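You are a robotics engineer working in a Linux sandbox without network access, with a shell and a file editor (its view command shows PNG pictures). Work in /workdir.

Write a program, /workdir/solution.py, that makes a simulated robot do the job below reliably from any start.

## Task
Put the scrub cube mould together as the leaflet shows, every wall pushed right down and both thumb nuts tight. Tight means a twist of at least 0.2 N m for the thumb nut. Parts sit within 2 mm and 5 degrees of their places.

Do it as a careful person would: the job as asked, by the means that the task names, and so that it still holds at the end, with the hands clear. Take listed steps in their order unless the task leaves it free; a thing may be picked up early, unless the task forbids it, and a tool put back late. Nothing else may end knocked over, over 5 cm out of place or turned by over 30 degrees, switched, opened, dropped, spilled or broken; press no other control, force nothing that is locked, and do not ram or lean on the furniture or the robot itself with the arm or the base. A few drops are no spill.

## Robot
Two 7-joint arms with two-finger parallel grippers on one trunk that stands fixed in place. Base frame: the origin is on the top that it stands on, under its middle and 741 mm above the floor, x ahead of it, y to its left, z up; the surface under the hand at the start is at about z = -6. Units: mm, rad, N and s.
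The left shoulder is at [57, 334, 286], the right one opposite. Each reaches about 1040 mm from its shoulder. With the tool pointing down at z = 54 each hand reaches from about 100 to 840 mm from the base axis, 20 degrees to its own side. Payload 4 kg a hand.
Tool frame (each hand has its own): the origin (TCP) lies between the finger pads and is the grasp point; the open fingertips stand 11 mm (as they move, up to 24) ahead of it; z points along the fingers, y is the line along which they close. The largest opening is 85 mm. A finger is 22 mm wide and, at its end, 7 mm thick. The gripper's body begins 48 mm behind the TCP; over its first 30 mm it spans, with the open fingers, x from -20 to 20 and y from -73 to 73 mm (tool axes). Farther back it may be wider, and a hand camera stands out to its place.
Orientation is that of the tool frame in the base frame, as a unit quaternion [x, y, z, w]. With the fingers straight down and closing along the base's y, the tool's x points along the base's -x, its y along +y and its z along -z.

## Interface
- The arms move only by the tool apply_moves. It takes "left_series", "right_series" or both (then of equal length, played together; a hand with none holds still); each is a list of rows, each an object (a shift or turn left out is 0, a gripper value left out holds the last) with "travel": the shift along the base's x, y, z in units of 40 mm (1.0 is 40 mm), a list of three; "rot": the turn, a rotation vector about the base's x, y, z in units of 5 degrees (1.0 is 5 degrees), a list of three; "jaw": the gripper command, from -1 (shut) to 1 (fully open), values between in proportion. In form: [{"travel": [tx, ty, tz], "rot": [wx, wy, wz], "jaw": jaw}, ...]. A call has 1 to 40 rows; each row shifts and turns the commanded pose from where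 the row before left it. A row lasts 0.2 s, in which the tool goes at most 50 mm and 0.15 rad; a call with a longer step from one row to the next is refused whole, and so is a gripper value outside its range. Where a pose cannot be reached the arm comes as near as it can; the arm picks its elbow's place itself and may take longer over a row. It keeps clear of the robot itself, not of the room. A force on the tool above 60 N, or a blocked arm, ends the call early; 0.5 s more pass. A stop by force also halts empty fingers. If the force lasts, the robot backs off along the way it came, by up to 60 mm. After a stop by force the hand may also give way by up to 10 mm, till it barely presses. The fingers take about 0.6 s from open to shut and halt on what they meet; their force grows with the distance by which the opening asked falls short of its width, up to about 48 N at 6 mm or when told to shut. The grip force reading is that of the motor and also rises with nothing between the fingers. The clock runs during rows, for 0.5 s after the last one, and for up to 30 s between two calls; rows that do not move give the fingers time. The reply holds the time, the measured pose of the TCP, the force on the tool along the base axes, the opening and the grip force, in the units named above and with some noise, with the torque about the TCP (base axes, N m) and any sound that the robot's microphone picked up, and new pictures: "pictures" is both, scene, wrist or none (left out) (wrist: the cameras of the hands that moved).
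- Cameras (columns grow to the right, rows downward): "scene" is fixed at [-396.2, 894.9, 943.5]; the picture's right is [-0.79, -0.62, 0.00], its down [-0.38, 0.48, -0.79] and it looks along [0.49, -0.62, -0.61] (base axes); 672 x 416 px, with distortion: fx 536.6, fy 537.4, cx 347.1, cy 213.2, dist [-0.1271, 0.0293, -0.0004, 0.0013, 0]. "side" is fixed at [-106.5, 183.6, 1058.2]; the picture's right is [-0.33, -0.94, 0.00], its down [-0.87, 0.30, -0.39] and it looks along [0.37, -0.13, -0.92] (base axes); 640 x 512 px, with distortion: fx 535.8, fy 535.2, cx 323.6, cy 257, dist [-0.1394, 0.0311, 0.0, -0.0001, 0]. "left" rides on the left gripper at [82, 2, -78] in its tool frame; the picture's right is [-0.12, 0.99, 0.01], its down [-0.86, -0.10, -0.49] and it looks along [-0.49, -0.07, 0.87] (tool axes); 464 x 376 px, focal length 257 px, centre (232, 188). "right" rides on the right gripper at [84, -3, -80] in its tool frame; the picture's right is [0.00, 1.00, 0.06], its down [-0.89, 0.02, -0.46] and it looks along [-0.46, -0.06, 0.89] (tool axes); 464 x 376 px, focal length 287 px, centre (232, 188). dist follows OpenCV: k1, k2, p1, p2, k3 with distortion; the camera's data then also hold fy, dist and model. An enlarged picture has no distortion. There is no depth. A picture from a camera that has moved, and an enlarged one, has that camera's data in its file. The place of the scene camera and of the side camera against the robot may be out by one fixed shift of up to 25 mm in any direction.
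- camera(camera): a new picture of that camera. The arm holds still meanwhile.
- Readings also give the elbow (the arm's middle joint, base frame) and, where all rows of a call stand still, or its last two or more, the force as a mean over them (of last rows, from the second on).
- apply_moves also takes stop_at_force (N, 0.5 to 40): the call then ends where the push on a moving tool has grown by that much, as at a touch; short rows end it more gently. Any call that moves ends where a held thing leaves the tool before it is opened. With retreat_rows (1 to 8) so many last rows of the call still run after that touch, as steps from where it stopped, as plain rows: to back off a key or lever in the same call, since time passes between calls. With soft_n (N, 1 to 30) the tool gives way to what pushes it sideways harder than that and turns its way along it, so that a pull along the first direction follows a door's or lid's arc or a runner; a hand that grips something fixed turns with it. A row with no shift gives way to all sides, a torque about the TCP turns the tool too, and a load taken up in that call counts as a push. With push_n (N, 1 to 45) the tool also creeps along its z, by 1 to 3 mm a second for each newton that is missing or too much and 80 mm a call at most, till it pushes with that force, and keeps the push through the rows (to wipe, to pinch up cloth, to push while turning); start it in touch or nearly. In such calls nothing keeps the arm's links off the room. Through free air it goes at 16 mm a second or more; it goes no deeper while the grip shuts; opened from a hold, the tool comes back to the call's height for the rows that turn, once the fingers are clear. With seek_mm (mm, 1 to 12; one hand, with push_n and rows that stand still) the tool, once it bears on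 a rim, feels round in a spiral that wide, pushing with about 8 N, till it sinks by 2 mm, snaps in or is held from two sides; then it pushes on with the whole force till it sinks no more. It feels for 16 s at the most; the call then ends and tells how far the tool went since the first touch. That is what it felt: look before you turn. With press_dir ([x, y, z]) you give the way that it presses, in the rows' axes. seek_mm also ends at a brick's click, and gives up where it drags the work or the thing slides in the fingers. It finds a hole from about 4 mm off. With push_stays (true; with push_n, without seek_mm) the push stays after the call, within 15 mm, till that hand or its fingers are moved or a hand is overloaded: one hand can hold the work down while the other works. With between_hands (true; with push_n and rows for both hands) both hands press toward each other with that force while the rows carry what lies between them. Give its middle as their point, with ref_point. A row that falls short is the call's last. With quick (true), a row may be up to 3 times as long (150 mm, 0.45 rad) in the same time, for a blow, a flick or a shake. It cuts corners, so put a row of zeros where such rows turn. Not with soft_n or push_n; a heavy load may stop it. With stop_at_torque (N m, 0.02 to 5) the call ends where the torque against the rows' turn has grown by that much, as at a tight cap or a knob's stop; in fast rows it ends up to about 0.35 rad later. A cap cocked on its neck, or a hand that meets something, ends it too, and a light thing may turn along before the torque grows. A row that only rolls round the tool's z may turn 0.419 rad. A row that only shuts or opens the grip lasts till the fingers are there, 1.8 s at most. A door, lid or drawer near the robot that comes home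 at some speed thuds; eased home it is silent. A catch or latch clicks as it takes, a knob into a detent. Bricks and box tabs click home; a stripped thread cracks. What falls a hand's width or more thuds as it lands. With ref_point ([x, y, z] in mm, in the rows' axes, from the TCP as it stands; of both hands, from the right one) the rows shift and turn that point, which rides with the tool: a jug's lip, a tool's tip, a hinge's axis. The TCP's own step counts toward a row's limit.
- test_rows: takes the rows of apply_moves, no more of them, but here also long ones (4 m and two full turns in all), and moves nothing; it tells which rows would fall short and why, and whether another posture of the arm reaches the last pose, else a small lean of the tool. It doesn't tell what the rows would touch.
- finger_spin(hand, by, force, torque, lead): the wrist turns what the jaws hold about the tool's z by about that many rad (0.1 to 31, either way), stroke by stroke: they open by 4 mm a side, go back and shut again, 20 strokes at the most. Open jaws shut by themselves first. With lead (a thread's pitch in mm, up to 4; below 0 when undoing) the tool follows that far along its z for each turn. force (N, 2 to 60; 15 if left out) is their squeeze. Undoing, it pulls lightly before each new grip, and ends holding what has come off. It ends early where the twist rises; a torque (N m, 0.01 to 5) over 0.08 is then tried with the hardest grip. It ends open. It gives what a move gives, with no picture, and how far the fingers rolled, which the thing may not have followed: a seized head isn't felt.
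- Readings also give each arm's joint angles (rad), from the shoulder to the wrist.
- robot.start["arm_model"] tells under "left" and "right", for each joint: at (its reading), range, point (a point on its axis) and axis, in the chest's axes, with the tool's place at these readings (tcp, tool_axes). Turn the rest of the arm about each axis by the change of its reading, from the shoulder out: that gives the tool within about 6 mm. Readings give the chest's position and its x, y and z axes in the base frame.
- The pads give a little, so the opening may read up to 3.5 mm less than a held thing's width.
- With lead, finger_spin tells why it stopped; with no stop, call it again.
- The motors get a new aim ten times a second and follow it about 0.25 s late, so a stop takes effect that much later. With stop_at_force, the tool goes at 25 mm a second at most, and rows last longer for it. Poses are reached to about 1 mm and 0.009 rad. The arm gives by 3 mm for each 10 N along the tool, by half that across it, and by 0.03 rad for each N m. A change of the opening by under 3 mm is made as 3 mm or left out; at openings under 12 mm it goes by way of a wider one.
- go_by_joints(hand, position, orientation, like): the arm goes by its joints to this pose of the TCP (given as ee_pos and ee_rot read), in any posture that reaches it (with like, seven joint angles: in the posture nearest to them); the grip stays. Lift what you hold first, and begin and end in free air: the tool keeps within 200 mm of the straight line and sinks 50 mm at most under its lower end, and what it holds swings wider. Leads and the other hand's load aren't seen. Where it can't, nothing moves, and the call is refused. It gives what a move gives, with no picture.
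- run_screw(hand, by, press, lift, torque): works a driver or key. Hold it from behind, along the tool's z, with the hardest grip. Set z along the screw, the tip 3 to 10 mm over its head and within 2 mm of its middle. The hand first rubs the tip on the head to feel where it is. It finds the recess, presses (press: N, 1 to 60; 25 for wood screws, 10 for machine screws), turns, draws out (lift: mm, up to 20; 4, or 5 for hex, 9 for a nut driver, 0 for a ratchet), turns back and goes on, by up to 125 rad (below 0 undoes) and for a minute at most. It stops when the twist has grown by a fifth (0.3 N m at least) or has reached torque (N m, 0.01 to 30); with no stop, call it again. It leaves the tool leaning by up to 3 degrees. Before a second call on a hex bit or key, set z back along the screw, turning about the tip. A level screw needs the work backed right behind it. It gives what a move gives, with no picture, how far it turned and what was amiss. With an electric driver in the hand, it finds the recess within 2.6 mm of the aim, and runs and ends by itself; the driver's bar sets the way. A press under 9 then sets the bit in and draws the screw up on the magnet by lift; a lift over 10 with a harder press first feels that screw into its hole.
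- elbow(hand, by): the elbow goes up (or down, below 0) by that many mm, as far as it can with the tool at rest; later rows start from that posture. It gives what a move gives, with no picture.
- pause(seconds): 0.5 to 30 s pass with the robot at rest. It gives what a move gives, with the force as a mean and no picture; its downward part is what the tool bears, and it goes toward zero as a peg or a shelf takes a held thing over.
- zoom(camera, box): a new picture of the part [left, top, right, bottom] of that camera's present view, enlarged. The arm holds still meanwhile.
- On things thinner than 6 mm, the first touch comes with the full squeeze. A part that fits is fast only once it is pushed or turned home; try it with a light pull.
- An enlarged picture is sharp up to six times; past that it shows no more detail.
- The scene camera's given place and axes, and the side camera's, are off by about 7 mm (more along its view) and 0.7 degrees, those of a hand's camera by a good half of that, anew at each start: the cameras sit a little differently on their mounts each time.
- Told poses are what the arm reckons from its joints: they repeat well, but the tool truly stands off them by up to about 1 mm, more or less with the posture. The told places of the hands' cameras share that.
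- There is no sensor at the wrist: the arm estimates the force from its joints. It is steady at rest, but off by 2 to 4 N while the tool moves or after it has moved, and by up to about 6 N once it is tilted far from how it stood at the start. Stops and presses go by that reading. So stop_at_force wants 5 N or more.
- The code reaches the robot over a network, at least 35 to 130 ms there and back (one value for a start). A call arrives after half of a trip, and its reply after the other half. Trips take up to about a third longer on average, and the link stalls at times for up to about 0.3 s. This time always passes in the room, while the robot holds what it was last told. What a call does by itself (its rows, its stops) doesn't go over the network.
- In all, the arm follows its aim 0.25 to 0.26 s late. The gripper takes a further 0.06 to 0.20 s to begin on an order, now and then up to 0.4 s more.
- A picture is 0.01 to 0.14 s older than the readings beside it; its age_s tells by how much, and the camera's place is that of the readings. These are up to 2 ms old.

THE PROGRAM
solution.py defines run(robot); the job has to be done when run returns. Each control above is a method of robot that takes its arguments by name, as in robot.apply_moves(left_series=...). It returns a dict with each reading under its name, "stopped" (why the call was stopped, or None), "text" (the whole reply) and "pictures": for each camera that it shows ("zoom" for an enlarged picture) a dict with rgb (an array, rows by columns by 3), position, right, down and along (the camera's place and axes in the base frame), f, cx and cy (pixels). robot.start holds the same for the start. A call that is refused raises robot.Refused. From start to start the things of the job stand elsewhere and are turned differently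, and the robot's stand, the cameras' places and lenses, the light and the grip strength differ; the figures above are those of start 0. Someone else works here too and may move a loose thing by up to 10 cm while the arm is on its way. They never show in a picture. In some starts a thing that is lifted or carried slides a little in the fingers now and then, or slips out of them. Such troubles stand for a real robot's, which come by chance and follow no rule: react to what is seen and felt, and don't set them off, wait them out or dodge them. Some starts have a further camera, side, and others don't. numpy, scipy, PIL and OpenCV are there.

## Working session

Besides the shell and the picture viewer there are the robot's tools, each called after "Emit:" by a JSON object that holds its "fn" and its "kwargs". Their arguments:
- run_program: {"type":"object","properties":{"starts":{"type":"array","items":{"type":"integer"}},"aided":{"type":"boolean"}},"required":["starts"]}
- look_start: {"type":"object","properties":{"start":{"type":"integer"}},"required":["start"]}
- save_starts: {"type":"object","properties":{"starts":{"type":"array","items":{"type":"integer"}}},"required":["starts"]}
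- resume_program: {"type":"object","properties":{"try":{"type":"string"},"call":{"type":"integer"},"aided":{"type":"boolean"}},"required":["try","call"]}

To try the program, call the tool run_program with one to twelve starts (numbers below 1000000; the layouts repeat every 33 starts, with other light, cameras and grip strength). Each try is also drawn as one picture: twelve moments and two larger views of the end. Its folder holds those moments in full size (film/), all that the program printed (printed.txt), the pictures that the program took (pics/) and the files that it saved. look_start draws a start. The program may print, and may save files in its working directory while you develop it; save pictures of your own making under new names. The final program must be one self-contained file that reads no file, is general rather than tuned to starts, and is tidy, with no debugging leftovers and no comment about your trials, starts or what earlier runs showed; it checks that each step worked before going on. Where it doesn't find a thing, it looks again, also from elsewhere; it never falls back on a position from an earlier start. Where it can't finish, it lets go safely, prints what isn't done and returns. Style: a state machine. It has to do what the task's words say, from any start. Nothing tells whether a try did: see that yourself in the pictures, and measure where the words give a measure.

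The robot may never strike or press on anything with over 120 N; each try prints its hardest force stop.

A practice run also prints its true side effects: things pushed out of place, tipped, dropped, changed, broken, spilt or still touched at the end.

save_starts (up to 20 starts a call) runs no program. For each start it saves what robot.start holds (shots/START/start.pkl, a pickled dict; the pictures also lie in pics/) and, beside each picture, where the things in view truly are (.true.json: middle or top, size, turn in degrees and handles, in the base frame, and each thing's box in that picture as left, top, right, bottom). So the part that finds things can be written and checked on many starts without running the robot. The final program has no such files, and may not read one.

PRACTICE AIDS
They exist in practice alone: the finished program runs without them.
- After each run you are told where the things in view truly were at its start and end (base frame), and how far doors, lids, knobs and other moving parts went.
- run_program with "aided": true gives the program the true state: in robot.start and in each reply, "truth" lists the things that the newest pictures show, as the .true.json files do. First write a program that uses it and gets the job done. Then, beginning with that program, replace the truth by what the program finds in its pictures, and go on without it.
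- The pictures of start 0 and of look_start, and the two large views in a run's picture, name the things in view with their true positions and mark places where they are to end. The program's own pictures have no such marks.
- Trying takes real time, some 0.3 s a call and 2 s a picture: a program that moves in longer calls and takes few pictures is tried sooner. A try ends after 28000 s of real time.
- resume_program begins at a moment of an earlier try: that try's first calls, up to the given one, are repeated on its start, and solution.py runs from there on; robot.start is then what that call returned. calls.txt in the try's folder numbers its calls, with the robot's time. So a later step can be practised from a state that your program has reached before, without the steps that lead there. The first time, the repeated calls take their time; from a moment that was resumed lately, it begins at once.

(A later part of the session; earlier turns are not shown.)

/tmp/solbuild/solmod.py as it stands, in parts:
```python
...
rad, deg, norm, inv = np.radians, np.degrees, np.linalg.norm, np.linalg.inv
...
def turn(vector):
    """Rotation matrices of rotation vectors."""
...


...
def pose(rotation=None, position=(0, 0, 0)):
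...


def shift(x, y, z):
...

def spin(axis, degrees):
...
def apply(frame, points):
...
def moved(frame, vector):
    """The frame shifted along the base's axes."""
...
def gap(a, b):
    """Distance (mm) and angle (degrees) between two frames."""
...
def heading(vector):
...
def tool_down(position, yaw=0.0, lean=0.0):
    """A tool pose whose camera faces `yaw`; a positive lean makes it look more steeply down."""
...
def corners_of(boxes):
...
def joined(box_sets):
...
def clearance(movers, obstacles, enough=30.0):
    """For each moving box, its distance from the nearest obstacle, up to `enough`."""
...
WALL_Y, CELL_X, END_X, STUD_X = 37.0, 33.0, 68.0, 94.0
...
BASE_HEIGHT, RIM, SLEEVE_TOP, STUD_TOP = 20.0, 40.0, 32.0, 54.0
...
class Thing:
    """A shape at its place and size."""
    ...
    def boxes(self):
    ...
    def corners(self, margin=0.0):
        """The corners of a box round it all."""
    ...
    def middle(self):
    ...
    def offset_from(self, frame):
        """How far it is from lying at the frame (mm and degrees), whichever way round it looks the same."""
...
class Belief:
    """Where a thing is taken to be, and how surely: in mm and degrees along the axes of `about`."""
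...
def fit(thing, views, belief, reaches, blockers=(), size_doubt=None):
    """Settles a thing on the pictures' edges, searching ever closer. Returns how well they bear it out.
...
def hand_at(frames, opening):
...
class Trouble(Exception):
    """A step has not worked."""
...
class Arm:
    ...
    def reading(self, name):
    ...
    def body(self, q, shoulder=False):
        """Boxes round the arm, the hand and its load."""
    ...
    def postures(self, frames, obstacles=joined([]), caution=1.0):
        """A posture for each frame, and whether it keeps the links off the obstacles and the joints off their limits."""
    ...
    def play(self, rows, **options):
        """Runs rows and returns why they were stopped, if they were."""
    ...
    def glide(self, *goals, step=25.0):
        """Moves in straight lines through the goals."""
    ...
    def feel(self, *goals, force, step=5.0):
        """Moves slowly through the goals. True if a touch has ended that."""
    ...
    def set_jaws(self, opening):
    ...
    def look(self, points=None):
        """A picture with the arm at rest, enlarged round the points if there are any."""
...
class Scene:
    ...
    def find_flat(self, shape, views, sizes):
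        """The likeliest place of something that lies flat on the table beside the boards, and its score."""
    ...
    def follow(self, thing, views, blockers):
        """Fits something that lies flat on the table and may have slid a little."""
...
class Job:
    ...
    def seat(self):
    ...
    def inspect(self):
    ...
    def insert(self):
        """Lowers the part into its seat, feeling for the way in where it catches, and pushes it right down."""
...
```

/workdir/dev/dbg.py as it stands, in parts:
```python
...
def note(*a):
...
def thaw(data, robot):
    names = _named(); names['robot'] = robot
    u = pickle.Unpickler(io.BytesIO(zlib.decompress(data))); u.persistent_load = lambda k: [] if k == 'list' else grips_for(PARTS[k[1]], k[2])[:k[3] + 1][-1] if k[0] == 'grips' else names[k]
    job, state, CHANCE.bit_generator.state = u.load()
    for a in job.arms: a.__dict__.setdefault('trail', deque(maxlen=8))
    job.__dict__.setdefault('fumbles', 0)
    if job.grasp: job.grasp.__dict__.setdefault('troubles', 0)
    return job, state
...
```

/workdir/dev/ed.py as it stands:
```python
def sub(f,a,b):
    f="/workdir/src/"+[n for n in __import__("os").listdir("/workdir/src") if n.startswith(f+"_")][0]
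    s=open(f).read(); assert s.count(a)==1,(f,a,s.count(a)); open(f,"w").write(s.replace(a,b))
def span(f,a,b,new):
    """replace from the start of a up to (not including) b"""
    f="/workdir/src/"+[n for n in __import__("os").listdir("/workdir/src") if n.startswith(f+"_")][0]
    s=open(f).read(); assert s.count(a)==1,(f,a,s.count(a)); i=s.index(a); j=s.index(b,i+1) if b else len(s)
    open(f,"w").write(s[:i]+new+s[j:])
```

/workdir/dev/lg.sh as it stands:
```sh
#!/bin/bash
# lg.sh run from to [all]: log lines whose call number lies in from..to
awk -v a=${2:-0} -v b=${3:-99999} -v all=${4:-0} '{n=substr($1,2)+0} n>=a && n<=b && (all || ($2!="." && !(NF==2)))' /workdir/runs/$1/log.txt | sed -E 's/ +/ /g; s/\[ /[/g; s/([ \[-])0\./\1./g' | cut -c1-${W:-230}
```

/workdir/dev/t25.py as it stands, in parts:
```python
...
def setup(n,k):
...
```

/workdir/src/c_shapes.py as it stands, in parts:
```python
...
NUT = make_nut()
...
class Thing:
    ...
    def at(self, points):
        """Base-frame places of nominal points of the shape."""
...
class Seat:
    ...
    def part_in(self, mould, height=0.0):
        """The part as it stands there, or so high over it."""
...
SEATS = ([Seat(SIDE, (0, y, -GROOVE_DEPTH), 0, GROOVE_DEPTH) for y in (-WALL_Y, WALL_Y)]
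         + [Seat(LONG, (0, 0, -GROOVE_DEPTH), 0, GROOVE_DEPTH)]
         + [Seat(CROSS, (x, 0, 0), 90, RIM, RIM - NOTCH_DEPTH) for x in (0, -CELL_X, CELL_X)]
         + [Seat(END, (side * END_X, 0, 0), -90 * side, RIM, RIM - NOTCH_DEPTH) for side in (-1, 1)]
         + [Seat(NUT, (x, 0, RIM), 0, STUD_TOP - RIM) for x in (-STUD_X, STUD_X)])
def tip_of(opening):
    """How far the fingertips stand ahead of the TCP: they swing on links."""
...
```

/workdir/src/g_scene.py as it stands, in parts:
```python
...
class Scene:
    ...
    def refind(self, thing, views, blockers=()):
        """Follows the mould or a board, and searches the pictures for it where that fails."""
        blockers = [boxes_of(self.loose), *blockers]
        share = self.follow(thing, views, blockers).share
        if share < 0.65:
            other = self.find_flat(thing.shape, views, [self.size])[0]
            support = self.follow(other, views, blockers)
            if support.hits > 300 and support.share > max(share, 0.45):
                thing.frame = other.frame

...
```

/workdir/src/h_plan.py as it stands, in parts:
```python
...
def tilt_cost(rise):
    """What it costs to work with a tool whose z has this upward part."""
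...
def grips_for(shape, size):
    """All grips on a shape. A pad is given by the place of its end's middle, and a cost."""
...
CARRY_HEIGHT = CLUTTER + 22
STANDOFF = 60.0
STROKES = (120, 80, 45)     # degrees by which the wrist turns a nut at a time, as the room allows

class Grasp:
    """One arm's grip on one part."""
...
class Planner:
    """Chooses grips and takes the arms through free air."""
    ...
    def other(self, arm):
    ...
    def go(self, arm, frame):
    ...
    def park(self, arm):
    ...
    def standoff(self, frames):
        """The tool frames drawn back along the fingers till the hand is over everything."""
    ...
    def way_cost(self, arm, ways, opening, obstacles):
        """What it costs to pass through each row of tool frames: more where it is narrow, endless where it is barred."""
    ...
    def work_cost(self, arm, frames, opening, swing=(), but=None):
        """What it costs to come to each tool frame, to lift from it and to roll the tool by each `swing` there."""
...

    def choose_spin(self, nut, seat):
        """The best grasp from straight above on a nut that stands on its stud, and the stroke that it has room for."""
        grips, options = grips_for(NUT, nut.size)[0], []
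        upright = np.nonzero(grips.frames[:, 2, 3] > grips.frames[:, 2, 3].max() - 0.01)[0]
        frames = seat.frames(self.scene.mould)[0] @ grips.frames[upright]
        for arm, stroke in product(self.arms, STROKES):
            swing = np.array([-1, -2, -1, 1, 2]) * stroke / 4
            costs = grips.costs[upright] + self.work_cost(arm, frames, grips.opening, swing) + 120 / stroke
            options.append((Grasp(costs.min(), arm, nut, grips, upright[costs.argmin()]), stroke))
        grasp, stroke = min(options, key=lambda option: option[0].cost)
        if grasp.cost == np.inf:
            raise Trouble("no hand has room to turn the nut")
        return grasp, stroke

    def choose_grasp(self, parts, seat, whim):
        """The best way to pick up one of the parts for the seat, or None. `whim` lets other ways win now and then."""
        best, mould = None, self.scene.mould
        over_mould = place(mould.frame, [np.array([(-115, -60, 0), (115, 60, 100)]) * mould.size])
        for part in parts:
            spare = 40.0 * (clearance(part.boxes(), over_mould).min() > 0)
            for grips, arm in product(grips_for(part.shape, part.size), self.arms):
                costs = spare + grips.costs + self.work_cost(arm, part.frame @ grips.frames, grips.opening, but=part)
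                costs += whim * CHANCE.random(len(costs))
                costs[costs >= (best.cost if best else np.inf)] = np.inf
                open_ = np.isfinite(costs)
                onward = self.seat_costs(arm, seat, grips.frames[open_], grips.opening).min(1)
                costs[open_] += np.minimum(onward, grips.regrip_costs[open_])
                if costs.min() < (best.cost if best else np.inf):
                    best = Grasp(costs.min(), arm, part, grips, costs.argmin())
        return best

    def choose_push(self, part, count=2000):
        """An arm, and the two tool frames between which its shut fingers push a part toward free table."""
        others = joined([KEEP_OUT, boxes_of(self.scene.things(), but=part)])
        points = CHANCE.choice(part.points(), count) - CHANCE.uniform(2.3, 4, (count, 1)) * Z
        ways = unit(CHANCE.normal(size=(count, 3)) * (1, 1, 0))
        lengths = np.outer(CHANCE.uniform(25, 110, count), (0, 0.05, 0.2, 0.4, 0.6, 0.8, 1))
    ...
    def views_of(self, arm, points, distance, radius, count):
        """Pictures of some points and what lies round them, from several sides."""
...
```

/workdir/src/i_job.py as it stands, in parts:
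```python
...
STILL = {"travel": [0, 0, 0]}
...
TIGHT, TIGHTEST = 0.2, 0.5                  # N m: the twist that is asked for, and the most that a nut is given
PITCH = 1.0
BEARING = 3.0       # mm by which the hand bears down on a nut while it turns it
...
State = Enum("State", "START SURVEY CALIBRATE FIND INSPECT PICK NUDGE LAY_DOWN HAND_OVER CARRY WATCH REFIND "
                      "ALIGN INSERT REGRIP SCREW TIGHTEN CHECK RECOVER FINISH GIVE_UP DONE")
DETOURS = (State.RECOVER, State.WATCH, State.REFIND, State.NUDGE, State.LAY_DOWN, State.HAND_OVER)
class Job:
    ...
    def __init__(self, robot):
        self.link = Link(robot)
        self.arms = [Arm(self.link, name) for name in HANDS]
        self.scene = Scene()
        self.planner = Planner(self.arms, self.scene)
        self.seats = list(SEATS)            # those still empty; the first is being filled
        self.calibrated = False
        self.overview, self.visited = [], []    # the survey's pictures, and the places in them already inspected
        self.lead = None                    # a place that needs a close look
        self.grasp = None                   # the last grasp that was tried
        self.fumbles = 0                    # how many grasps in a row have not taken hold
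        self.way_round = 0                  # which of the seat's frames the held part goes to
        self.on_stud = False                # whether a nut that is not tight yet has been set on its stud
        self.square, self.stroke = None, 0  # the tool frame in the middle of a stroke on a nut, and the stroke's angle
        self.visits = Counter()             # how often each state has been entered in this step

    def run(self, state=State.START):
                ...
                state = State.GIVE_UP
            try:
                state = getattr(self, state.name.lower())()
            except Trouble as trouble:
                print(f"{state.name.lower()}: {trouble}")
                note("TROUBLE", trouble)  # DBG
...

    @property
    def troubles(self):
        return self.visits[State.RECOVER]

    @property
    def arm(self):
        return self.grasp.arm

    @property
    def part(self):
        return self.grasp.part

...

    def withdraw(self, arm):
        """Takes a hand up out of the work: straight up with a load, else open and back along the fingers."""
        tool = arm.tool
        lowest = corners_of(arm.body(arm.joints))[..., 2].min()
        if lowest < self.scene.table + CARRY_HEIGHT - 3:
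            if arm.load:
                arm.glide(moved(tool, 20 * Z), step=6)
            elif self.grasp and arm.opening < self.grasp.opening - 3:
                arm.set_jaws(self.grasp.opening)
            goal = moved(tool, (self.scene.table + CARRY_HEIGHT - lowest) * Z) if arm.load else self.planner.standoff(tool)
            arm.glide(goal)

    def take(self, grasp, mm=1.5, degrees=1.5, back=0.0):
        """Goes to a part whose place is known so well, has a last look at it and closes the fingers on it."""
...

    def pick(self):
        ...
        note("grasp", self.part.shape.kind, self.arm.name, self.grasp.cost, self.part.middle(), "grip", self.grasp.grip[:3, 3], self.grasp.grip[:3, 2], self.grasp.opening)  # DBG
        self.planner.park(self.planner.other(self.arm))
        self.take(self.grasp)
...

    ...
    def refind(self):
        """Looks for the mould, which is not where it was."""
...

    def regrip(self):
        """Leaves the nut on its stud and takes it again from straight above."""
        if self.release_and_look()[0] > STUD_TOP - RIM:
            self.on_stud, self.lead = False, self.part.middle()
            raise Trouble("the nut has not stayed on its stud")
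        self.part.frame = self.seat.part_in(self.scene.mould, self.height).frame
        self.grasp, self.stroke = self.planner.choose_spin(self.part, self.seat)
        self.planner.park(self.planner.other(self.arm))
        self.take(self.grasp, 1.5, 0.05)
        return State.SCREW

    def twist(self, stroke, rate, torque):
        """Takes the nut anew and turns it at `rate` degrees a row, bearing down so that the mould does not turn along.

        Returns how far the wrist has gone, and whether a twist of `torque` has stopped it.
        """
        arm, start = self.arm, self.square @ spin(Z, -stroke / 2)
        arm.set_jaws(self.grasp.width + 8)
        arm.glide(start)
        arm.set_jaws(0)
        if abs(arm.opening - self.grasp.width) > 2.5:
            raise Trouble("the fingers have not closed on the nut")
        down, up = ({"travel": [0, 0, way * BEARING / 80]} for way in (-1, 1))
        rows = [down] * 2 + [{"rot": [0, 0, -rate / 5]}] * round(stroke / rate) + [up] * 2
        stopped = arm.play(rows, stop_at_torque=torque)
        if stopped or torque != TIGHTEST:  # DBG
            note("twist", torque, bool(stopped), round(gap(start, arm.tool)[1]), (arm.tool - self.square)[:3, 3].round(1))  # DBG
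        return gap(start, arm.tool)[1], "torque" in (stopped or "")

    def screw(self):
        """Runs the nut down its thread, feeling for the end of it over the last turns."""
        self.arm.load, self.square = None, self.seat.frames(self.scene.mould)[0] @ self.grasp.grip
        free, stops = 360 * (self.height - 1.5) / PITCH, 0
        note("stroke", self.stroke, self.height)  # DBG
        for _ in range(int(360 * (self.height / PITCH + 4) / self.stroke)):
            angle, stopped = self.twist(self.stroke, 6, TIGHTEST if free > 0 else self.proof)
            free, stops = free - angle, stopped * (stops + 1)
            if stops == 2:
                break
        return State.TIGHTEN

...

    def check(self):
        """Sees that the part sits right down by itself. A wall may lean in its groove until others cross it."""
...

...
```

```bash
cd /workdir && cat dev/t25.py | head -40; sed -n 1,130p src/c_shapes.py
```

```text
"""quasi-static drops -> /tmp/drops.pkl"""
from t10 import *
def settle(part,obs,rng):
    b=part.shape.boxes*part.size; v=np.prod(np.abs(b[:,1]-b[:,0]),1); com=(b.mean(1)*v[:,None]).sum(0)/v.sum()
    F=part.frame@shift(*com); b=b-com
    obs=obs[clearance(obs,place(F,[[(-200,-200,-200),(200,200,200)]]))<1]
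    for it in range(260):
        s=2.5 if it<200 else .6; n=60
        G=np.tile(F,(n,1,1)); k=rng.random((n,1))
        G[:,:3,:3]=turn(rng.normal(size=(n,3))*[1,.5,.15]@F[:3,:3].T*s*.04*k)@F[:3,:3]
        G[:,:3,3]+=(rng.normal(size=(n,3))*[.5,.5,.5]-[0,0,.2])*s*k
        G[0]=moved(F,-1.5*Z); G[1]=F
        c=clearance(place(G,b),obs,1).min(1)
        if c[0]>=0: F=G[0]; continue
        e=G[:,2,3]+.35*norm(G[:,:2,3]-F[:2,3],axis=1)*(it>100)+20*np.maximum(-c,0); e[1]+=.25*(it<100)
        F=G[e.argmin()]
    part.frame=F@shift(*-com)
def setup(n,k):
    J=world(n); S=J.scene
    for seat in SEATS[:k]:
        S.fill(seat)
        if S.loose_like(seat.shape): S.loose.remove(S.loose_like(seat.shape)[0])
    return J,(S.loose_like(SEATS[k].shape) or [None])[0]
def drop(i):
    rng=np.random.default_rng(i); n=i%33; k=int(rng.integers(10)); J,part=setup(n,k); S=J.scene
    if part is None or len(S.boards)<2: return None
    u=rng.random(); t=0 if u<.55 else rng.random() if u<.9 else 1
    goal=SEATS[k].frames(S.mould)[0]; A=part.frame
    R=turn(turn_of(goal[:3,:3]@A[:3,:3].T)*t)@A[:3,:3]; p=A[:3,3]+(goal[:3,3]-A[:3,3])*t+rng.normal(size=3)*6; p[2]=95
    part.frame=pose(R,p)@spin(X,rng.normal()*(50 if part.shape is NUT else 12))@spin(Z,rng.normal()*5)
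    settle(part,joined([KEEP_OUT,place(pose(),[[(-500,-2000,-100),(900,2000,S.table)]]),boxes_of(S.things(),part)]),rng)
    return i,n,k,t,part.frame
if __name__=='__main__':
    pickle.dump([d for d in Pool(2).map(drop,range(130)) if d],open('/workdir/dev/drops.pkl','wb'))
from b_kin import *  # DEV


# ------------------------------------------------------------------ shapes

LIGHT, DARK, PURPLE, YELLOW = range(4)


class Shape:
    """A solid of prisms at its nominal size: faces to draw, edge points to fit, boxes to hit."""

    def __init__(self, kind, colour, period=180):
        self.kind, self.colour = kind, colour
        self.period = period                # the turn about z after which it looks the same
        self.rests = {}                     # turns about x in which it can be left on a table, and how far it then tips
        self.faces = []
        self.edges = np.zeros((0, 5, 3))    # point, tangent, two face normals, colour
        self.boxes = np.zeros((0, 2, 3))    # lowest and highest corner

    def edge(self, a, b, first, second, colour):
        count = max(1, int(norm(b - a) / 2.5))
        points = a + (np.arange(count)[:, None] + 0.5) / count * (b - a)
        rest = [unit(np.cross(first, second)), first, second, [colour] * 3]
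        self.edges = np.concatenate([self.edges, [[point] + rest for point in points]])

    def prism(self, outline, axis, low, high, hole=False, colour=None):
        """An outline in the two other axes, drawn out along `axis` from `low` to `high`."""
        outline, way = np.array(outline, float), np.eye(3)[axis]
        colour = self.colour if colour is None else colour
        under, over = np.insert(outline, axis, low, 1), np.insert(outline, axis, high, 1)
        sense = np.sign(np.cross(under, np.roll(under, -1, 0)).sum(0) @ way) * (-1 if hole else 1)
        normals = sense * unit(np.cross(np.roll(under, -1, 0) - under, way))
        if not hole:
            self.faces += [under, over]
        for i, normal in enumerate(normals):
            j = (i + 1) % len(outline)
            self.edge(under[i], under[j], -way, normal, colour)
            self.edge(over[i], over[j], way, normal, colour)
            if not hole:
                self.faces.append(np.array([under[i], under[j], over[j], over[i]]))
                if (under[j] - under[i]) @ normals[i - 1] < 0:
                    self.edge(under[i], over[i], normal, normals[i - 1], colour)

    def box(self, low, high):
        self.boxes = np.concatenate([self.boxes, [[low, high]]])

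    def absorb(self, other, frame):
        """Makes another shape, set square into this one, a part of it."""
        edges = other.edges.copy()
        edges[:, 0], edges[:, 1:4] = apply(frame, edges[:, 0]), edges[:, 1:4] @ frame[:3, :3].T
        self.edges = np.concatenate([self.edges, edges])
        self.faces += [apply(frame, face) for face in other.faces]
        self.boxes = np.concatenate([self.boxes, np.sort(apply(frame, other.boxes), 1)])
        self.period = 360


def rectangle(x0, x1, y0, y1):
    return [(x0, y0), (x1, y0), (x1, y1), (x0, y1)]


def circle(x, y, radius, count=24):
    angles = np.arange(count) * 2 * np.pi / count
    return np.c_[np.cos(angles), np.sin(angles)] * radius / np.cos(np.pi / count) + (x, y)


def rod(x, y, radius, low, high):
    """Three boxes that stand for an upright cylinder."""
    halves = radius * np.array([(0.96, 0.4), (0.73, 0.73), (0.4, 0.96)])
    return [[(x - a, y - b, low), (x + a, y + b, high)] for a, b in halves]


WIDE, NARROW = 4.4, 2.4     # half widths of the slots for walls and for dividers
WALL_Y, CELL_X, END_X, STUD_X = 37.0, 33.0, 68.0, 94.0
GROOVE_DEPTH, NOTCH_DEPTH, CHAMFER = 8.0, 20.4, 1.6
BASE_HEIGHT, RIM, SLEEVE_TOP, STUD_TOP = 20.0, 40.0, 32.0, 54.0
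BOARD_HEIGHT = 8.0
NUT_RADIUS, NUT_HEIGHT, COLLAR = 13.5, 16.0, 5.0


def make_base():
    shape = Shape("mould", LIGHT)
    shape.prism(rectangle(-115, 115, -60, 60), 2, -BASE_HEIGHT, 0)
    shape.box((-115, -60, -BASE_HEIGHT), (115, 60, -GROOVE_DEPTH))
    lands = [-60, 60]
    for y, width, length in ((-WALL_Y, WIDE, 85.4), (0, NARROW, 63.4), (WALL_Y, WIDE, 85.4)):
        shape.prism(rectangle(-length, length, y - width, y + width), 2, -GROOVE_DEPTH, 0, hole=True)
        lands += [y - width, y + width]
    for y0, y1 in np.sort(lands).reshape(-1, 2):
        shape.box((-115, y0, -BASE_HEIGHT), (115, y1, 0))
    for x in (-STUD_X, STUD_X):
        shape.prism(circle(x, 0, 6), 2, 0, SLEEVE_TOP)
        shape.box((x - 5, -5, 0), (x + 5, 5, SLEEVE_TOP))
        shape.box((x - 3, -3, 0), (x + 3, 3, STUD_TOP))
    shape.edges = shape.edges[shape.edges[:, 2, 2] > 0.5]
    return shape


def make_plate(kind, colour, size, notches, from_top, handle=0.0):
    """A notched plate: x along it, y through it, z up from the middle of its lower edge."""
    shape, c = Shape(kind, colour), CHAMFER
    shape.rests = {roll: 90 - roll for roll in (45, 70, 90, 110, 135)}
    end, face, height = size[0] / 2, size[1] / 2, size[2]
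    outline = [(-end, c), (c - end, 0)]
    for x, half in notches:
        outline += [(x - half - c, 0), (x - half, c), (x - half, NOTCH_DEPTH),
                    (x + half, NOTCH_DEPTH), (x + half, c), (x + half + c, 0)]
    outline += [(end - c, 0), (end, c), (end, height - c), (end - c, height)]
    if handle:
        outline += [(handle, height), (handle, height + handle), (-handle, height + handle), (-handle, height)]
        shape.box((-handle, -face, height - c), (handle, face, height + handle))
    outline = np.array(outline + [(c - end, height), (-end, height - c)])
    shape.box((c / 2 - end, -face, NOTCH_DEPTH), (end - c / 2, face, height - c / 2))
    teeth = [c / 2 - end] + [x + side * half for x, half in notches for side in (-1, 1)] + [end - c / 2]
    for a, b in zip(teeth[::2], teeth[1::2]):
        shape.box((a, -face, c), (b, face, NOTCH_DEPTH + c))
    if from_top:
        outline[:, 1] = height - outline[:, 1]
        shape.boxes[:, :, 2] = height - shape.boxes[:, ::-1, 2]
    shape.prism(outline, 1, -face, face)
    return shape


def make_end_wall():
    shape = make_plate("end wall", PURPLE, (106, 8, RIM), [(-WALL_Y, WIDE), (WALL_Y, WIDE)], False)
    shape.period, shape.rests = 360, {-43: 0, -8: -35, 90: 0, 180: 0}
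    shape.prism(rectangle(-16, 16, 4, 38), 2, SLEEVE_TOP, RIM)
    shape.prism(circle(0, STUD_X - END_X, 3.5, 12), 2, SLEEVE_TOP, RIM, hole=True)
    for x0, x1, y0, y1 in ((-16, 16, 0, 22.5), (-16, 16, 29.5, 38), (-16, -3, 0, 38), (3, 16, 0, 38)):
        shape.box((x0, y0, SLEEVE_TOP), (x1, y1, RIM))
    x, y, z = shape.edges[:, 0].T
```

```bash
cd /workdir && cat > /tmp/e1.py <<'EOF'
import sys; sys.path.insert(0,'/workdir/dev')
from ed import *
span('h','    def choose_spin(','    def choose_grasp(','''    def choose_spin(self, nut, seat):
        """How to turn a nut that stands on its stud: a grasp from straight above, its stroke, and the free hand's prop."""
        grips, options = grips_for(NUT, nut.size)[0], []
        upright = np.nonzero(grips.frames[:, 2, 3] > grips.frames[:, 2, 3].max() - 0.01)[0]
        frames = seat.frames(self.scene.mould)[0] @ grips.frames[upright]
        for arm, stroke in product(self.arms, STROKES):
            swing = np.array([-1, -2, -1, 1, 2]) * stroke / 4
            costs = grips.costs[upright] + self.work_cost(arm, frames, grips.opening, swing) + 120 / stroke
            for i in np.argsort(costs)[:min(3, np.isfinite(costs).sum())]:
                options.append((Grasp(costs[i], arm, nut, grips, upright[i]), stroke, frames[i]))
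        if not options:
            raise Trouble("no hand has room to turn the nut")
        options.sort(key=lambda option: option[0].cost)
        for grasp, stroke, frame in options:
            prop = self.choose_prop(grasp.arm, frame, stroke)
            if prop is not None:
                return grasp, stroke, prop
        return *options[0][:2], None

    def choose_prop(self, worker, frame, stroke):
        """The tool frame over a far corner of the base from which the free hand can hold it down, or None."""
        arm, mould = self.other(worker), self.scene.mould
        turning = [frame @ spin(Z, roll) for roll in np.linspace(-stroke, stroke, 5) / 2] + [self.standoff(frame)]
        swept = worker.postures(turning, self.obstacles(worker, self.rests[arm]))[0]
        far = -np.sign((frame - mould.frame)[:3, 3] @ mould.frame[:3, 0])
        spots = mould.at([(100 * far, -42, 0), (100 * far, 42, 0)]) + HOVER * Z
        frames = np.array([tool_down(*choice) @ shift(0, 0, -tip_of(0))
                           for choice in product(spots, range(0, 360, 15), range(-45, 46, 15))])
        ways, obstacles = np.stack([frames, self.standoff(frames)], 1), self.obstacles(arm, swept)
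        costs = tilt_cost(frames[:, 2, 2]) + self.way_cost(arm, ways, 0, obstacles)
        for i in np.nonzero(np.isfinite(costs))[0]:
            room = clearance(arm.body(arm.postures(ways[i], obstacles)[0]), joined(worker.body(swept)), 100).min()
            costs[i] += 300 / room if room > 40 else np.inf
        return frames[costs.argmin()] if costs.min() < np.inf else None

''')
sub('h','STROKES = (','HOVER = 18.0        # how high over the base the fingertips start to feel for it\nSTROKES = (')
sub('g','''            other = self.find_flat(thing.shape, views, [self.size])[0]
''','''            other = self.find_flat(thing.shape, views, [self.size])[0]
            other.frame = other.frame @ spin(Z, 180 * (other.frame[:3, 0] @ thing.frame[:3, 0] < 0))
''')
EOF
python /tmp/e1.py; grep -n "def at" -A3 src/c_shapes.py; sed -n 1,30p dev/t10.py
cat > dev/t33.py <<'EOF'
from t25 import *
def ev(n):
    out=[]
    for k in (8,9):
        J,part=setup(n,k); P=J.planner; seat=SEATS[k]; nut=seat.part_in(J.scene.mould,6)
        t=time.time(); g,st,prop=P.choose_spin(nut,seat)
        out.append(f"{g.arm.name[0]}{st} "+('NONE' if prop is None else f"lean{deg(np.arccos(-prop[2,2])):.0f}")+f" {time.time()-t:.0f}s")
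    return f"{n}: "+', '.join(out)
if __name__=='__main__': print(' | '.join(Pool(2).map(ev,range(33),1)))
EOF
cd dev && time python t33.py
```

```text
193:    def at(self, points):
194-        """Base-frame places of nominal points of the shape."""
195-        return apply(self.frame, np.asarray(points, float) * self.size)
196-
from sol import *
from fake import Fake,truth
from multiprocessing import Pool
def world(n):
    J=Job(Fake(n)); S=J.scene; T=truth(n); get=lambda k:[t for t in T if t['name']==k]
    t=get('mould base')[0]; s=S.size=t['size'][0]/230; S.table=t['foot_top_z'][0]
    S.mould=Thing(make_base(),shift(*t['centre'][:2],S.table+20*s)@spin(Z,t['yaw']),s)
    for t in get('mould leaflet'): S.leaflet=Thing(LEAFLET,shift(*t['centre'][:2],S.table)@spin(Z,t['yaw'])@shift(0,-96,0)@spin(X,62),1)
    def th(sh,t,dy=0):
        r=t['tilt'] if t['tilt']>70 or sh is not END else -t['tilt']; c=Thing(sh,spin(Z,t['yaw']+dy)@spin(X,r),s); c.frame=moved(c.frame,t['centre']-c.middle()); return c
    S.boards=[th(b,t,90*(b is BOARDS[0])) for b in BOARDS for t in get(b.kind)]
    S.loose=[th(sh,t) for sh in PARTS for t in get(sh.kind)]
    return J
def one(n):
    J=world(n); S=J.scene; P=J.planner; s=S.size; o=[]
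    for seat in SEATS:
        if S.loose_like(seat.shape):
            g=P.choose_grasp(S.loose_like(seat.shape),seat,0)
            o.append(f'{g.arm.name[0]}{g.cost-40:.1f}' if g else 'NONE')
            if g: S.loose.remove(g.part)
            for _ in range(3):
              if g and g.cost>48:
                t0=time.time(); g.arm.load,g.arm.hold=g.part,inv(g.grip); pl=P.resting_places(g); h=P.choose_grasp(pl,seat,0); g.arm.load=None
                o[-1]+=f'>[{len(pl)} {h.cost-40 if h else -1:.1f} {g.grip[:3,2]} up{h.part.frame[2,2] if h else 9:.1f}]'; g=h
        else: o.append('-')
        if seat.shape is NUT:
            try: g,k=P.choose_spin(seat.part_in(S.mould),seat); o[-1]+=f'({k})'
            except Trouble: o[-1]+='(0)'
        S.mould.shape.absorb(seat.shape,seat.local)
    return f'{n} '+' '.join(o[6:]).replace('(120)','')
0: l120 lean45 1s, r120 lean30 1s | 1: r120 lean45 1s, r120 NONE 1s | 2: r120 lean45 1s, l120 lean15 1s | 3: l120 lean30 1s, l120 lean45 0s | 4: r120 lean30 1s, r120 NONE 1s | 5: l120 lean30 1s, l120 NONE 2s | 6: r120 lean15 1s, l120 lean30 1s | 7: l120 lean30 1s, r120 lean30 1s | 8: r120 lean15 1s, l120 lean30 1s | 9: l120 lean30 1s, r120 lean15 1s | 10: l120 lean30 1s, r120 lean0 1s | 11: r120 lean30 2s, l120 lean45 1s | 12: l120 lean30 1s, r120 lean30 1s | 13: l120 lean0 1s, l45 lean30 1s | 14: r120 lean30 1s, l120 lean30 1s | 15: r120 lean15 1s, l120 lean30 0s | 16: l120 lean45 1s, r120 lean30 1s | 17: r120 NONE 2s, r120 lean30 1s | 18: l120 lean45 1s, l120 NONE 1s | 19: l80 lean30 1s, l120 lean0 0s | 20: l120 lean30 1s, r120 lean30 1s | 21: l120 lean30 1s, r120 lean30 1s | 22: l120 lean30 1s, r120 lean30 1s | 23: l120 lean30 1s, l120 lean0 0s | 24: l120 lean30 1s, r120 lean30 1s | 25: l45 lean30 1s, l120 lean0 0s | 26: r120 lean30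 1s, r120 NONE 3s | 27: l80 lean30 1s, l120 lean0 0s | 28: l120 lean0 1s, l120 lean15 1s | 29: r120 lean30 1s, l120 lean30 1s | 30: l120 lean30 1s, r120 lean30 2s | 31: l120 lean30 1s, l120 lean15 0s | 32: r120 lean30 1s, l120 lean30 1s
real	0m32.738s
user	0m58.562s
sys	0m3.475s
```

```bash
cd /workdir && cat > /tmp/e1.py <<'EOF'
import sys; sys.path.insert(0,'/workdir/dev')
from ed import *
span('h','    def choose_prop(','    def choose_grasp(','''    def choose_prop(self, worker, frame, stroke):
        """The tool frame from which the free hand can press on the mould while the worker turns a nut, or None."""
        arm, mould = self.other(worker), self.scene.mould
        turning = [frame @ spin(Z, roll) for roll in np.linspace(-stroke, stroke, 5) / 2] + [self.standoff(frame)]
        swept = worker.postures(turning, self.obstacles(worker, self.rests[arm]))[0]
        far = np.sign((mould.frame - frame)[:3, 3] @ mould.frame[:3, 0])
        spots = mould.at([(x * far, y * side, z) for x, y, z in PROP_SPOTS for side in (-1, 1)]) + HOVER * Z
        frames = np.array([tool_down(spot, yaw, lean) @ shift(11 * np.sign(lean), 0, -tip_of(0))
                           for spot, yaw, lean in product(spots, range(0, 360, 15), (-45, -30, -15, 15, 30, 45))])
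        ways, obstacles = np.stack([frames, self.standoff(frames)], 1), self.obstacles(arm, swept)
        costs = self.way_cost(arm, ways, 0, obstacles)
        ways, costs = ways[np.isfinite(costs)], costs[np.isfinite(costs)]
        if not len(ways):
            return None
        bodies = arm.body(arm.postures(ways, obstacles)[0])
        room = clearance(bodies, joined(worker.body(swept)), 100).reshape(len(ways), -1).min(1)
        costs += np.where(room > 40, 300 / np.maximum(room, 1), np.inf) + tilt_cost(ways[:, 0, 2, 2])
        costs -= 0.02 * norm((ways[:, 0] - frame)[:, :2, 3], axis=1)
        return ways[costs.argmin(), 0] if costs.min() < np.inf else None

''')
sub('h','HOVER = 18.0        # how high over the base the fingertips start to feel for it\n','''HOVER = 8.0         # how high over the mould the fingertips start to feel for it
PROP_SPOTS = [(104, 48, 0), (END_X, WALL_Y, RIM), (CELL_X, WALL_Y, RIM)]    # where a hand may hold the mould down
''')
EOF
python /tmp/e1.py; cat > dev/t33.py <<'EOF'
from t25 import *
def ev(n):
    out=[]
    for k in (8,9):
        J,part=setup(n,k); P=J.planner; seat=SEATS[k]; M=J.scene.mould; nut=seat.part_in(M,6)
        t=time.time(); g,st,prop=P.choose_spin(nut,seat)
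        if prop is not None:
            c=corners_of(hand_at(prop,0)).reshape(-1,3); low=apply(inv(M.frame),c[c[:,2]<c[:,2].min()+.1].mean(0))/M.size
        out.append(f"{g.arm.name[0]}{st} "+(f'NONE {nut.frame[:2,3].round()} {M.frame[:2,3].round()}' if prop is None else f"{deg(np.arccos(-prop[2,2])):.0f}° {abs(low[0]):.0f},{abs(low[1]):.0f}")+(f" {time.time()-t:.0f}s" if time.time()-t>4 else ''))
    return f"{n}: "+', '.join(out)
if __name__=='__main__': print(' | '.join(Pool(2).map(ev,range(33),1)))
EOF
cd dev && time python t33.py
```

```text
0: l120 45° 104,48, r120 30° 104,48 | 1: r120 45° 104,48, r120 NONE [166. 133.] [229.  63.] 4s | 2: r120 45° 104,48, l120 30° 68,37 | 3: l120 30° 104,48, l120 45° 104,48 | 4: r120 30° 104,48, r120 NONE [197. 167.] [211.  68.] | 5: l120 45° 104,48, l120 NONE [ 246. -209.] [ 221. -121.] | 6: r120 30° 104,48, l120 45° 104,48 | 7: l120 45° 104,48, r120 30° 104,48 | 8: l120 15° 104,48, l120 30° 104,48 | 9: l120 30° 104,48, r120 30° 104,48 | 10: l120 30° 104,48, r120 15° 68,37 | 11: r120 30° 104,48, l120 45° 104,48 | 12: l120 30° 104,48, r120 45° 104,48 | 13: l120 15° 68,37, l45 45° 104,48 | 14: r120 30° 104,48, l120 45° 104,48 | 15: r120 15° 104,48, l120 30° 104,48 | 16: l120 45° 104,48, r120 30° 104,48 | 17: r120 NONE [181. 157.] [197.  68.], r120 45° 104,48 | 18: l120 45° 104,48, l120 NONE [ 235. -201.] [ 258. -116.] | 19: l80 30° 104,48, l120 15° 104,48 | 20: l120 30° 104,48, r120 45° 104,48 | 21: l120 45° 104,48, r120 45° 104,48 | 22: l120 30° 104,48, r120 30° 104,48 | 23: l120 30° 104,48, l120 15° 104,48 | 24: l120 30° 104,48, r120 45° 104,48 | 25: l45 30° 104,48, l120 15° 68,37 | 26: r120 45° 104,48, l45 15° 104,48 5s | 27: l80 30° 104,48, l120 15° 68,37 | 28: l120 15° 68,37, l120 30° 104,48 | 29: r120 30° 104,48, l120 45° 104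,48 | 30: l120 45° 104,48, l120 30° 104,48 | 31: l120 30° 104,48, l120 15° 104,48 | 32: r120 45° 104,48, l120 30° 104,48
real	0m50.819s
user	1m21.793s
sys	0m14.459s
```

```bash
cd /workdir/dev && cat > t34.py <<'EOF'
from t25 import *
import re,inspect,textwrap
src=textwrap.dedent(inspect.getsource(Planner.choose_prop)).replace("    if not len(ways):","    print(worker.name[0],stroke,len(ways),end=' ')\n    if not len(ways):").replace("    costs -= 0.02","    print('room',room.max().round(),end='; ')\n    costs -= 0.02")
exec(src,solmod.__dict__); Planner.choose_prop=solmod.choose_prop
for n,k in ((1,9),(4,9),(5,9),(17,8),(18,9)):
    J,part=setup(n,k); P=J.planner; seat=SEATS[k]; M=J.scene.mould; nut=seat.part_in(M,6)
    P.choose_spin(nut,seat); print()
EOF
python t34.py
```

```text
r 120 40 room 27.0; r 120 20 room 27.0; r 120 23 room 27.0; r 80 20 room 27.0; r 80 24 room 27.0; r 80 30 room 27.0; r 45 50 room 32.0; r 45 21 room 27.0; r 45 29 room 27.0; 
r 120 0 r 120 0 r 120 0 r 80 0 r 80 0 r 80 0 r 45 0 r 45 0 r 45 0 
l 120 6 room 17.0; l 120 4 room 17.0; l 120 6 room 17.0; l 80 6 room 17.0; l 80 6 room 17.0; l 80 6 room 17.0; l 45 8 room 17.0; l 45 4 room 17.0; l 45 6 room 17.0; 
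r 120 0 r 120 0 r 120 0 r 80 0 r 80 0 r 80 0 r 45 0 r 45 0 r 45 0 
l 120 0 l 120 0 l 120 0 l 80 0 l 80 0 l 80 0 l 45 0 l 45 0 l 45 0 
```

```bash
cd /workdir && cat > /tmp/e1.py <<'EOF'
import sys; sys.path.insert(0,'/workdir/dev')
from ed import *
sub('i','"ALIGN INSERT REGRIP SCREW TIGHTEN','"ALIGN INSERT REGRIP STEADY SCREW TIGHTEN')
sub('i','''        self.square, self.stroke = None, 0  # the tool frame in the middle of a stroke on a nut, and the stroke's angle
''','''        self.square, self.stroke = None, 0  # the tool frame in the middle of a stroke on a nut, and the stroke's angle
        self.prop = None                    # where the free hand comes down to hold the mould, if it has room
''')
sub('i','elif self.grasp and arm.opening < self.grasp.opening - 3:','elif self.grasp and arm is self.arm and arm.opening < self.grasp.opening - 3:')
span('i','    def regrip(self):','    def check(self):','''    def regrip(self):
        """Leaves the nut on its stud and takes it again from straight above."""
        if all(self.release_and_look()[0] > STUD_TOP - RIM for _ in range(2)):
            self.on_stud, self.lead = False, self.part.middle()
            raise Trouble("the nut has not stayed on its stud")
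        self.part.frame = self.seat.part_in(self.scene.mould, self.height).frame
        self.grasp, self.stroke, self.prop = self.planner.choose_spin(self.part, self.seat)
        self.planner.park(self.helper)
        self.take(self.grasp, 1.5, 0.05)
        self.arm.load, self.square = None, self.seat.frames(self.scene.mould)[0] @ self.grasp.grip
        if self.visits[State.STEADY] - self.visits[State.SCREW] > 1:
            self.prop = None
        return State.SCREW if self.prop is None else State.STEADY

    def steady(self):
        """Holds the mould down with the free hand."""
        helper = self.helper
        helper.set_jaws(0)
        self.planner.go(helper, self.planner.standoff(self.prop))
        helper.glide(self.prop @ shift(0, 0, -25))
        touched = helper.feel(self.prop, moved(self.prop, -2 * HOVER * Z), force=8)
        note("prop", touched, (helper.tool - self.prop)[:3, 3], self.prop[:3, 2])  # DBG
        if not touched or gap(helper.tool, moved(self.prop, -HOVER * Z))[0] > 5:
            raise Trouble("the free hand has not come down on the mould")
        helper.play([STILL] * 5, push_n=20, press_dir=[0, 0, -1], push_stays=True)
        return State.SCREW

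    def twist(self, stroke, rate, torque):
        """Takes the nut anew and turns it at `rate` degrees a row, bearing down on it.

        Returns how far the wrist has gone, and whether a twist of `torque` has stopped it.
        """
        arm = self.arm
        arm.set_jaws(self.grasp.width + 8)
        way_back = inv(arm.tool) @ self.square
        start = arm.tool @ shift(0, 0, way_back[2, 3]) @ spin(Z, heading(way_back[:, 0]) - stroke / 2)
        arm.glide(start)
        arm.set_jaws(0)
        if abs(arm.opening - self.grasp.width) > 2.5:
            raise Trouble("the fingers have not closed on the nut")
        down, up = ({"travel": [0, 0, way * BEARING / 80]} for way in (-1, 1))
        rows = [down] * 2 + [{"rot": [0, 0, -rate / 5]}] * round(stroke / rate) + [up] * 2
        stopped = arm.play(rows, stop_at_torque=torque)
        if stopped or torque != TIGHTEST:  # DBG
            note("twist", torque, bool(stopped), round(gap(start, arm.tool)[1]), (arm.tool - self.square)[:3, 3].round(1), self.helper.reading("force"))  # DBG
        return gap(start, arm.tool)[1], "torque" in (stopped or "")

    def dragged(self):
        """Whether the mould, where no hand holds it, is seen to have turned along with the nut."""
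        mould, before = self.scene.mould, self.scene.mould.frame
        return self.prop is None and (self.scene.follow(mould, [self.arm.look()], []).share < 0.4
                                      or gap(before, mould.frame)[1] > 2)

    def screw(self):
        """Runs the nut down its thread, feeling for the end of it over the last turns."""
        left, stops = 360 * self.height / PITCH, 0
        note("stroke", self.stroke, self.height)  # DBG
        while left > -4 * 360 and stops < 2:
            near = left < 1.5 * 360
            stroke = STROKES[-1] if near and self.prop is None else self.stroke
            angle, stopped = self.twist(stroke, 6, self.proof if near else TIGHTEST)
            left, stops = left - max(angle, 20), stopped * (stops + 1)
            if near and self.dragged():
                break
        return State.TIGHTEN

    def tighten(self):
        """Twists the nut as tight as the fingers can without dragging the mould round, then measures the twist."""
        stops = 0
        for _ in range(7):
            stops += self.twist(20, 1.5, TIGHTEST)[1]
            if stops == 3 or self.dragged():
                break
        note("stops", stops)  # DBG
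        if stops < 3 and sum(self.twist(12, 1, self.proof)[1] for _ in range(4)) < 3:
            raise Trouble("the nut is not tight yet")
        self.part.frame = self.seat.part_in(self.scene.mould).frame
        return State.CHECK

    def release_and_look(self):
        """Lets go. Returns how far the part is seen to be from its seat (mm and degrees)."""
        part, mould, height = self.part, self.scene.mould, np.clip(self.height, 0, self.seat.entry)
        self.arm.load = None
        self.withdraw(self.helper)
        self.planner.park(self.helper)
        self.withdraw(self.arm)
        part.frame = self.seat.part_in(mould, height).frame
        views = self.planner.views_of(self.arm, part.corners(), 240, 100, 2)
        self.scene.refind(mould, views, [part.boxes()])
        leaning = [Thing(part.shape, self.seat.part_in(mould, height).frame @ spin(X, lean), part.size) for lean in (0, -7, 7)]
        shares = [fit(guess, views, Belief(guess, 3, 3), (5, 3, 2, 1), [mould.boxes()]).share for guess in leaning]
        share, part.frame = max(shares), leaning[np.argmax(shares)].frame
        note("check", part.shape.kind, share, (inv(self.seat.frames(mould)[0]) @ part.frame)[:3, 3].round(1), part.offset_from(self.seat.frames(mould)[0])[1], "mould", mould.frame[:3, 3].round(1), heading(mould.frame[:3, 0]))  # DBG
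        return part.offset_from(self.seat.frames(mould)[0]) if share > 0.5 else (np.inf, np.inf)

''')
sub('i','''    @property
    def part(self):''','''    @property
    def helper(self):
        return self.planner.other(self.arm)

    @property
    def part(self):''')
s=open('/workdir/src/i_job.py').read()
head,tail=s.split('    @property\n    def part(self):')
open('/workdir/src/i_job.py','w').write(head+'    @property\n    def part(self):'+tail.replace('self.planner.other(self.arm)','self.helper'))
EOF
python /tmp/e1.py; sed -i "s/    job.__dict__.setdefault('fumbles', 0)/    job.__dict__.setdefault('fumbles', 0); job.__dict__.setdefault('prop', None)/" dev/dbg.py; ls runs/026_start114/job_0[35]* runs/026_start106/job_0[34]* | grep REGRIP
```

```text
runs/026_start106/job_0343_REGRIP.z
runs/026_start106/job_0494_REGRIP.z
runs/026_start114/job_0324_REGRIP.z
runs/026_start114/job_0535_REGRIP.z
```

```bash
cd /workdir && cat > /tmp/e1.py <<'EOF'
import sys; sys.path.insert(0,'/workdir/dev')
from ed import *
sub('i','''        way_back = inv(arm.tool) @ self.square
        start = arm.tool @ shift(0, 0, way_back[2, 3]) @ spin(Z, heading(way_back[:, 0]) - stroke / 2)
''','''        roll = heading(self.square[:3, 0]) - heading(arm.tool[:3, 0]) + stroke / 2
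        start = pose(turn(rad(roll) * Z) @ arm.tool[:3, :3], (*arm.tool[:2, 3], self.square[2, 3]))
''')
sub('i','''        """Takes the nut anew and turns it at `rate` degrees a row, bearing down on it.

        Returns how far''','''        """Takes the nut anew and turns it at `rate` degrees a row, bearing down on it.

        The stud guides the hand, so its place is not corrected sideways: that would drag the mould.
        Returns how far''')
sub('i','''        self.withdraw(self.helper)
        self.planner.park(self.helper)
        self.withdraw(self.arm)
''','''        self.withdraw(self.arm)
        self.withdraw(self.helper)
''')
span('i','    def withdraw(self, arm):','    def take(','''    def withdraw(self, arm):
        """Takes a hand up out of the work. One that is to leave a part there opens and goes back along its fingers."""
        tool = arm.tool
        rise = self.scene.table + CARRY_HEIGHT - corners_of(arm.body(arm.joints))[..., 2].min()
        if rise < 3:
            return
        if arm.load or not self.grasp or arm is self.helper:
            arm.glide(moved(tool, 20 * Z), step=6)
        elif arm.opening < self.grasp.opening - 3:
            arm.set_jaws(self.grasp.opening)
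        arm.glide(moved(tool, rise * Z) if arm.load else self.planner.standoff(tool))

''')
EOF
python /tmp/e1.py; python dev/build.py --resume=026_start114/job_0324_REGRIP; sed -n 322,326p runs/026_start114/calls.txt | cut -c1-150
```

```text
322 648.9 s pause
323 649.0 s zoom
324 652.1 s apply_moves
325 653.3 s apply_moves
326 654.7 s apply_moves
```

Emit:
{"fn": "resume_program", "kwargs": {"try": "026_start114", "call": 324}}

```text
start 114: the program ran to its end; ended at 2412 s after 756 calls; force stops 0; side effects: none; picture: runs/027_start114/film.png
truly, at the start (base frame, mm): mould base middle [212.0, -64.0, 33.0], turned 133.0 degrees; side wall middle [286.0, 270.0, 28.0], turned 96.0 degrees; long divider middle [239.0, 265.0, 28.0], turned 96.0 degrees; side wall middle [333.0, 275.0, 28.0], turned 96.0 degrees; cross divider middle [230.0, -293.0, 32.0], turned -171.0 degrees; cross divider middle [237.0, -340.0, 32.0], turned -171.0 degrees; cross divider middle [242.0, -367.0, 32.0], turned -178.0 degrees; end wall middle [255.0, -450.0, 24.0], turned -171.0 degrees; end wall middle [266.0, -519.0, 24.0], turned -171.0 degrees; thumb nut middle [171.0, 289.0, 11.0], turned -8.0 degrees; thumb nut middle [168.0, 209.0, 11.0], turned -134.0 degrees; mould leaflet middle [502.0, -153.0, 127.0], turned -78.0 degrees; divider board middle [248.0, -407.0, 15.0], turned -81.0 degrees; wall board middle [255.0, 267.0, 4.0], turned -84.0 degrees; lilac sampler box left side middle [467.0, 5.0, 661.0], turned to 0.0 degrees (shut 90.0, open 0.0); lilac sampler box left back ear middle [463.0, 87.0, 661.0], turned to 0.0 degrees (shut 90.0, open 0.0)
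truly, at the end (base frame, mm): mould base middle [213.0, -64.0, 33.0], turned 133.0 degrees; side wall middle [185.0, -90.0, 32.0], turned 133.0 degrees; long divider middle [213.0, -63.0, 32.0], turned 133.0 degrees; side wall middle [241.0, -37.0, 32.0], turned 133.0 degrees; cross divider middle [213.0, -63.0, 45.0], turned -137.0 degrees; cross divider middle [189.0, -38.0, 45.0], turned -137.0 degrees; cross divider middle [237.0, -88.0, 45.0], turned -137.0 degrees; end wall middle [152.0, 2.0, 36.0], turned 44.0 degrees; end wall middle [274.0, -128.0, 36.0], turned -137.0 degrees; thumb nut middle [280.0, -135.0, 66.0], turned -66.0 degrees; thumb nut middle [148.0, 6.0, 75.0], turned -101.0 degrees; washcloth middle [269.0, 482.0, 13.0], its own corners [[166.0, 483.0, -3.0], [261.0, 425.0, -3.0], [430.0, 528.0, -3.0], [216.0, 579.0, 0.0]], 38% lying open; mould leaflet middle [502.0, -153.0, 127.0], turned -78.0 degrees; divider board middle [248.0, -407.0, 15.0], turned -81.0 degrees; wall board middle [254.0, 267.0, 4.0], turned -84.0 degrees
truly, parts that move: lilac sampler box left side turns from 90 (shut) to 0 (open) degrees: 0 at the start, 0 to 0 on the way, 0 at the end; lilac sampler box left back ear turns from 90 (shut) to 0 (open) degrees: 0 at the start, 0 to 0 on the way, 0 at the end; lilac sampler box left lid wing turns from 90 (shut) to 0 (open) degrees: 0 at the start, 0 to 0 on the way, 0 at the end
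regrip: the nut has not stayed on its stud
find: no thumb nut has been found
find: no thumb nut has been found
find: no thumb nut has been found
find: no thumb nut has been found
find: no thumb nut has been found
find: no thumb nut has been found
find: no thumb nut has been found
find: no thumb nut has been found
Not done: thumb nut
```

```bash
cd /workdir && W=150 dev/lg.sh 027_start114 0 200 | grep -v "align\|take in" | head -50
```

```text
[0|0] resumed 652.1 652.1
[9|2] check thumb nut .91 [-. .5 4.8] 1.29 mould [212.8 -61.8 15.9] 133.2
[12|3] last look .9 76 [.32 -.23 -.41] .01
[20|3] prop True [.1 .17 -9.01] [-.13 -.22 -.97]
[21|3] stroke 120 4.42
[61|3] twist .3 False 120 [-. -.6 -.1] [-.4 .5 19.1]
[65|3] twist .3 False 120 [.2 -.6 -.2] [-.4 .5 19.1]
[69|3] twist .3 False 120 [.3 -1. -.3] [-.5 .5 19. ]
[73|3] twist .3 False 120 [.2 -.9 -.4] [-.5 .4 18.9]
[77|3] twist .3 False 120 [.4 -.4 -.3] [-.4 .6 19.3]
[81|3] twist .3 True 90 [.2 -. -.4] [-.3 .5 18.8]
[85|3] twist .3 True 17 [.5 -.1 -.4] [-.3 .5 18.9]
[105|3] twist .5 True 13 [.4 -.5 .7] [-.3 .7 19.2]
[109|3] twist .5 True 1 [.3 -.4 .4] [-.4 .7 19.2]
[113|3] twist .5 True 3 [.3 -.5 .5] [-.2 .4 19.2]
[113|3] stops 3
[125|5] check thumb nut .93 [-.3 .2 -.8] .49 mould [212.6 -61.7 15.6] 133.23
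[125|5] grasp thumb nut right 41.12 [167.78 208.26 10.42] grip [-. -. 27.96] [. . -1.] 40.32
[128|6] last look .87 76 [-2.34 1.83 -.46] .92
[141|8] touch [-.48 -.01 11.54]
[150|10] check thumb nut .27 [-6.3 -1.3 8.7] 8.3 mould [211.9 -62.4 15.5] 133.31
[156|12] check thumb nut .34 [-4.2 .8 8. ] 7.35 mould [211.8 -62.3 15.2] 133.3
[156|12] TROUBLE the nut has not stayed on its stud
[157|12] inspect [147.51 6.33 73.6 ]
[194|23] inspect [148.54 5.21 76.4 ]
```

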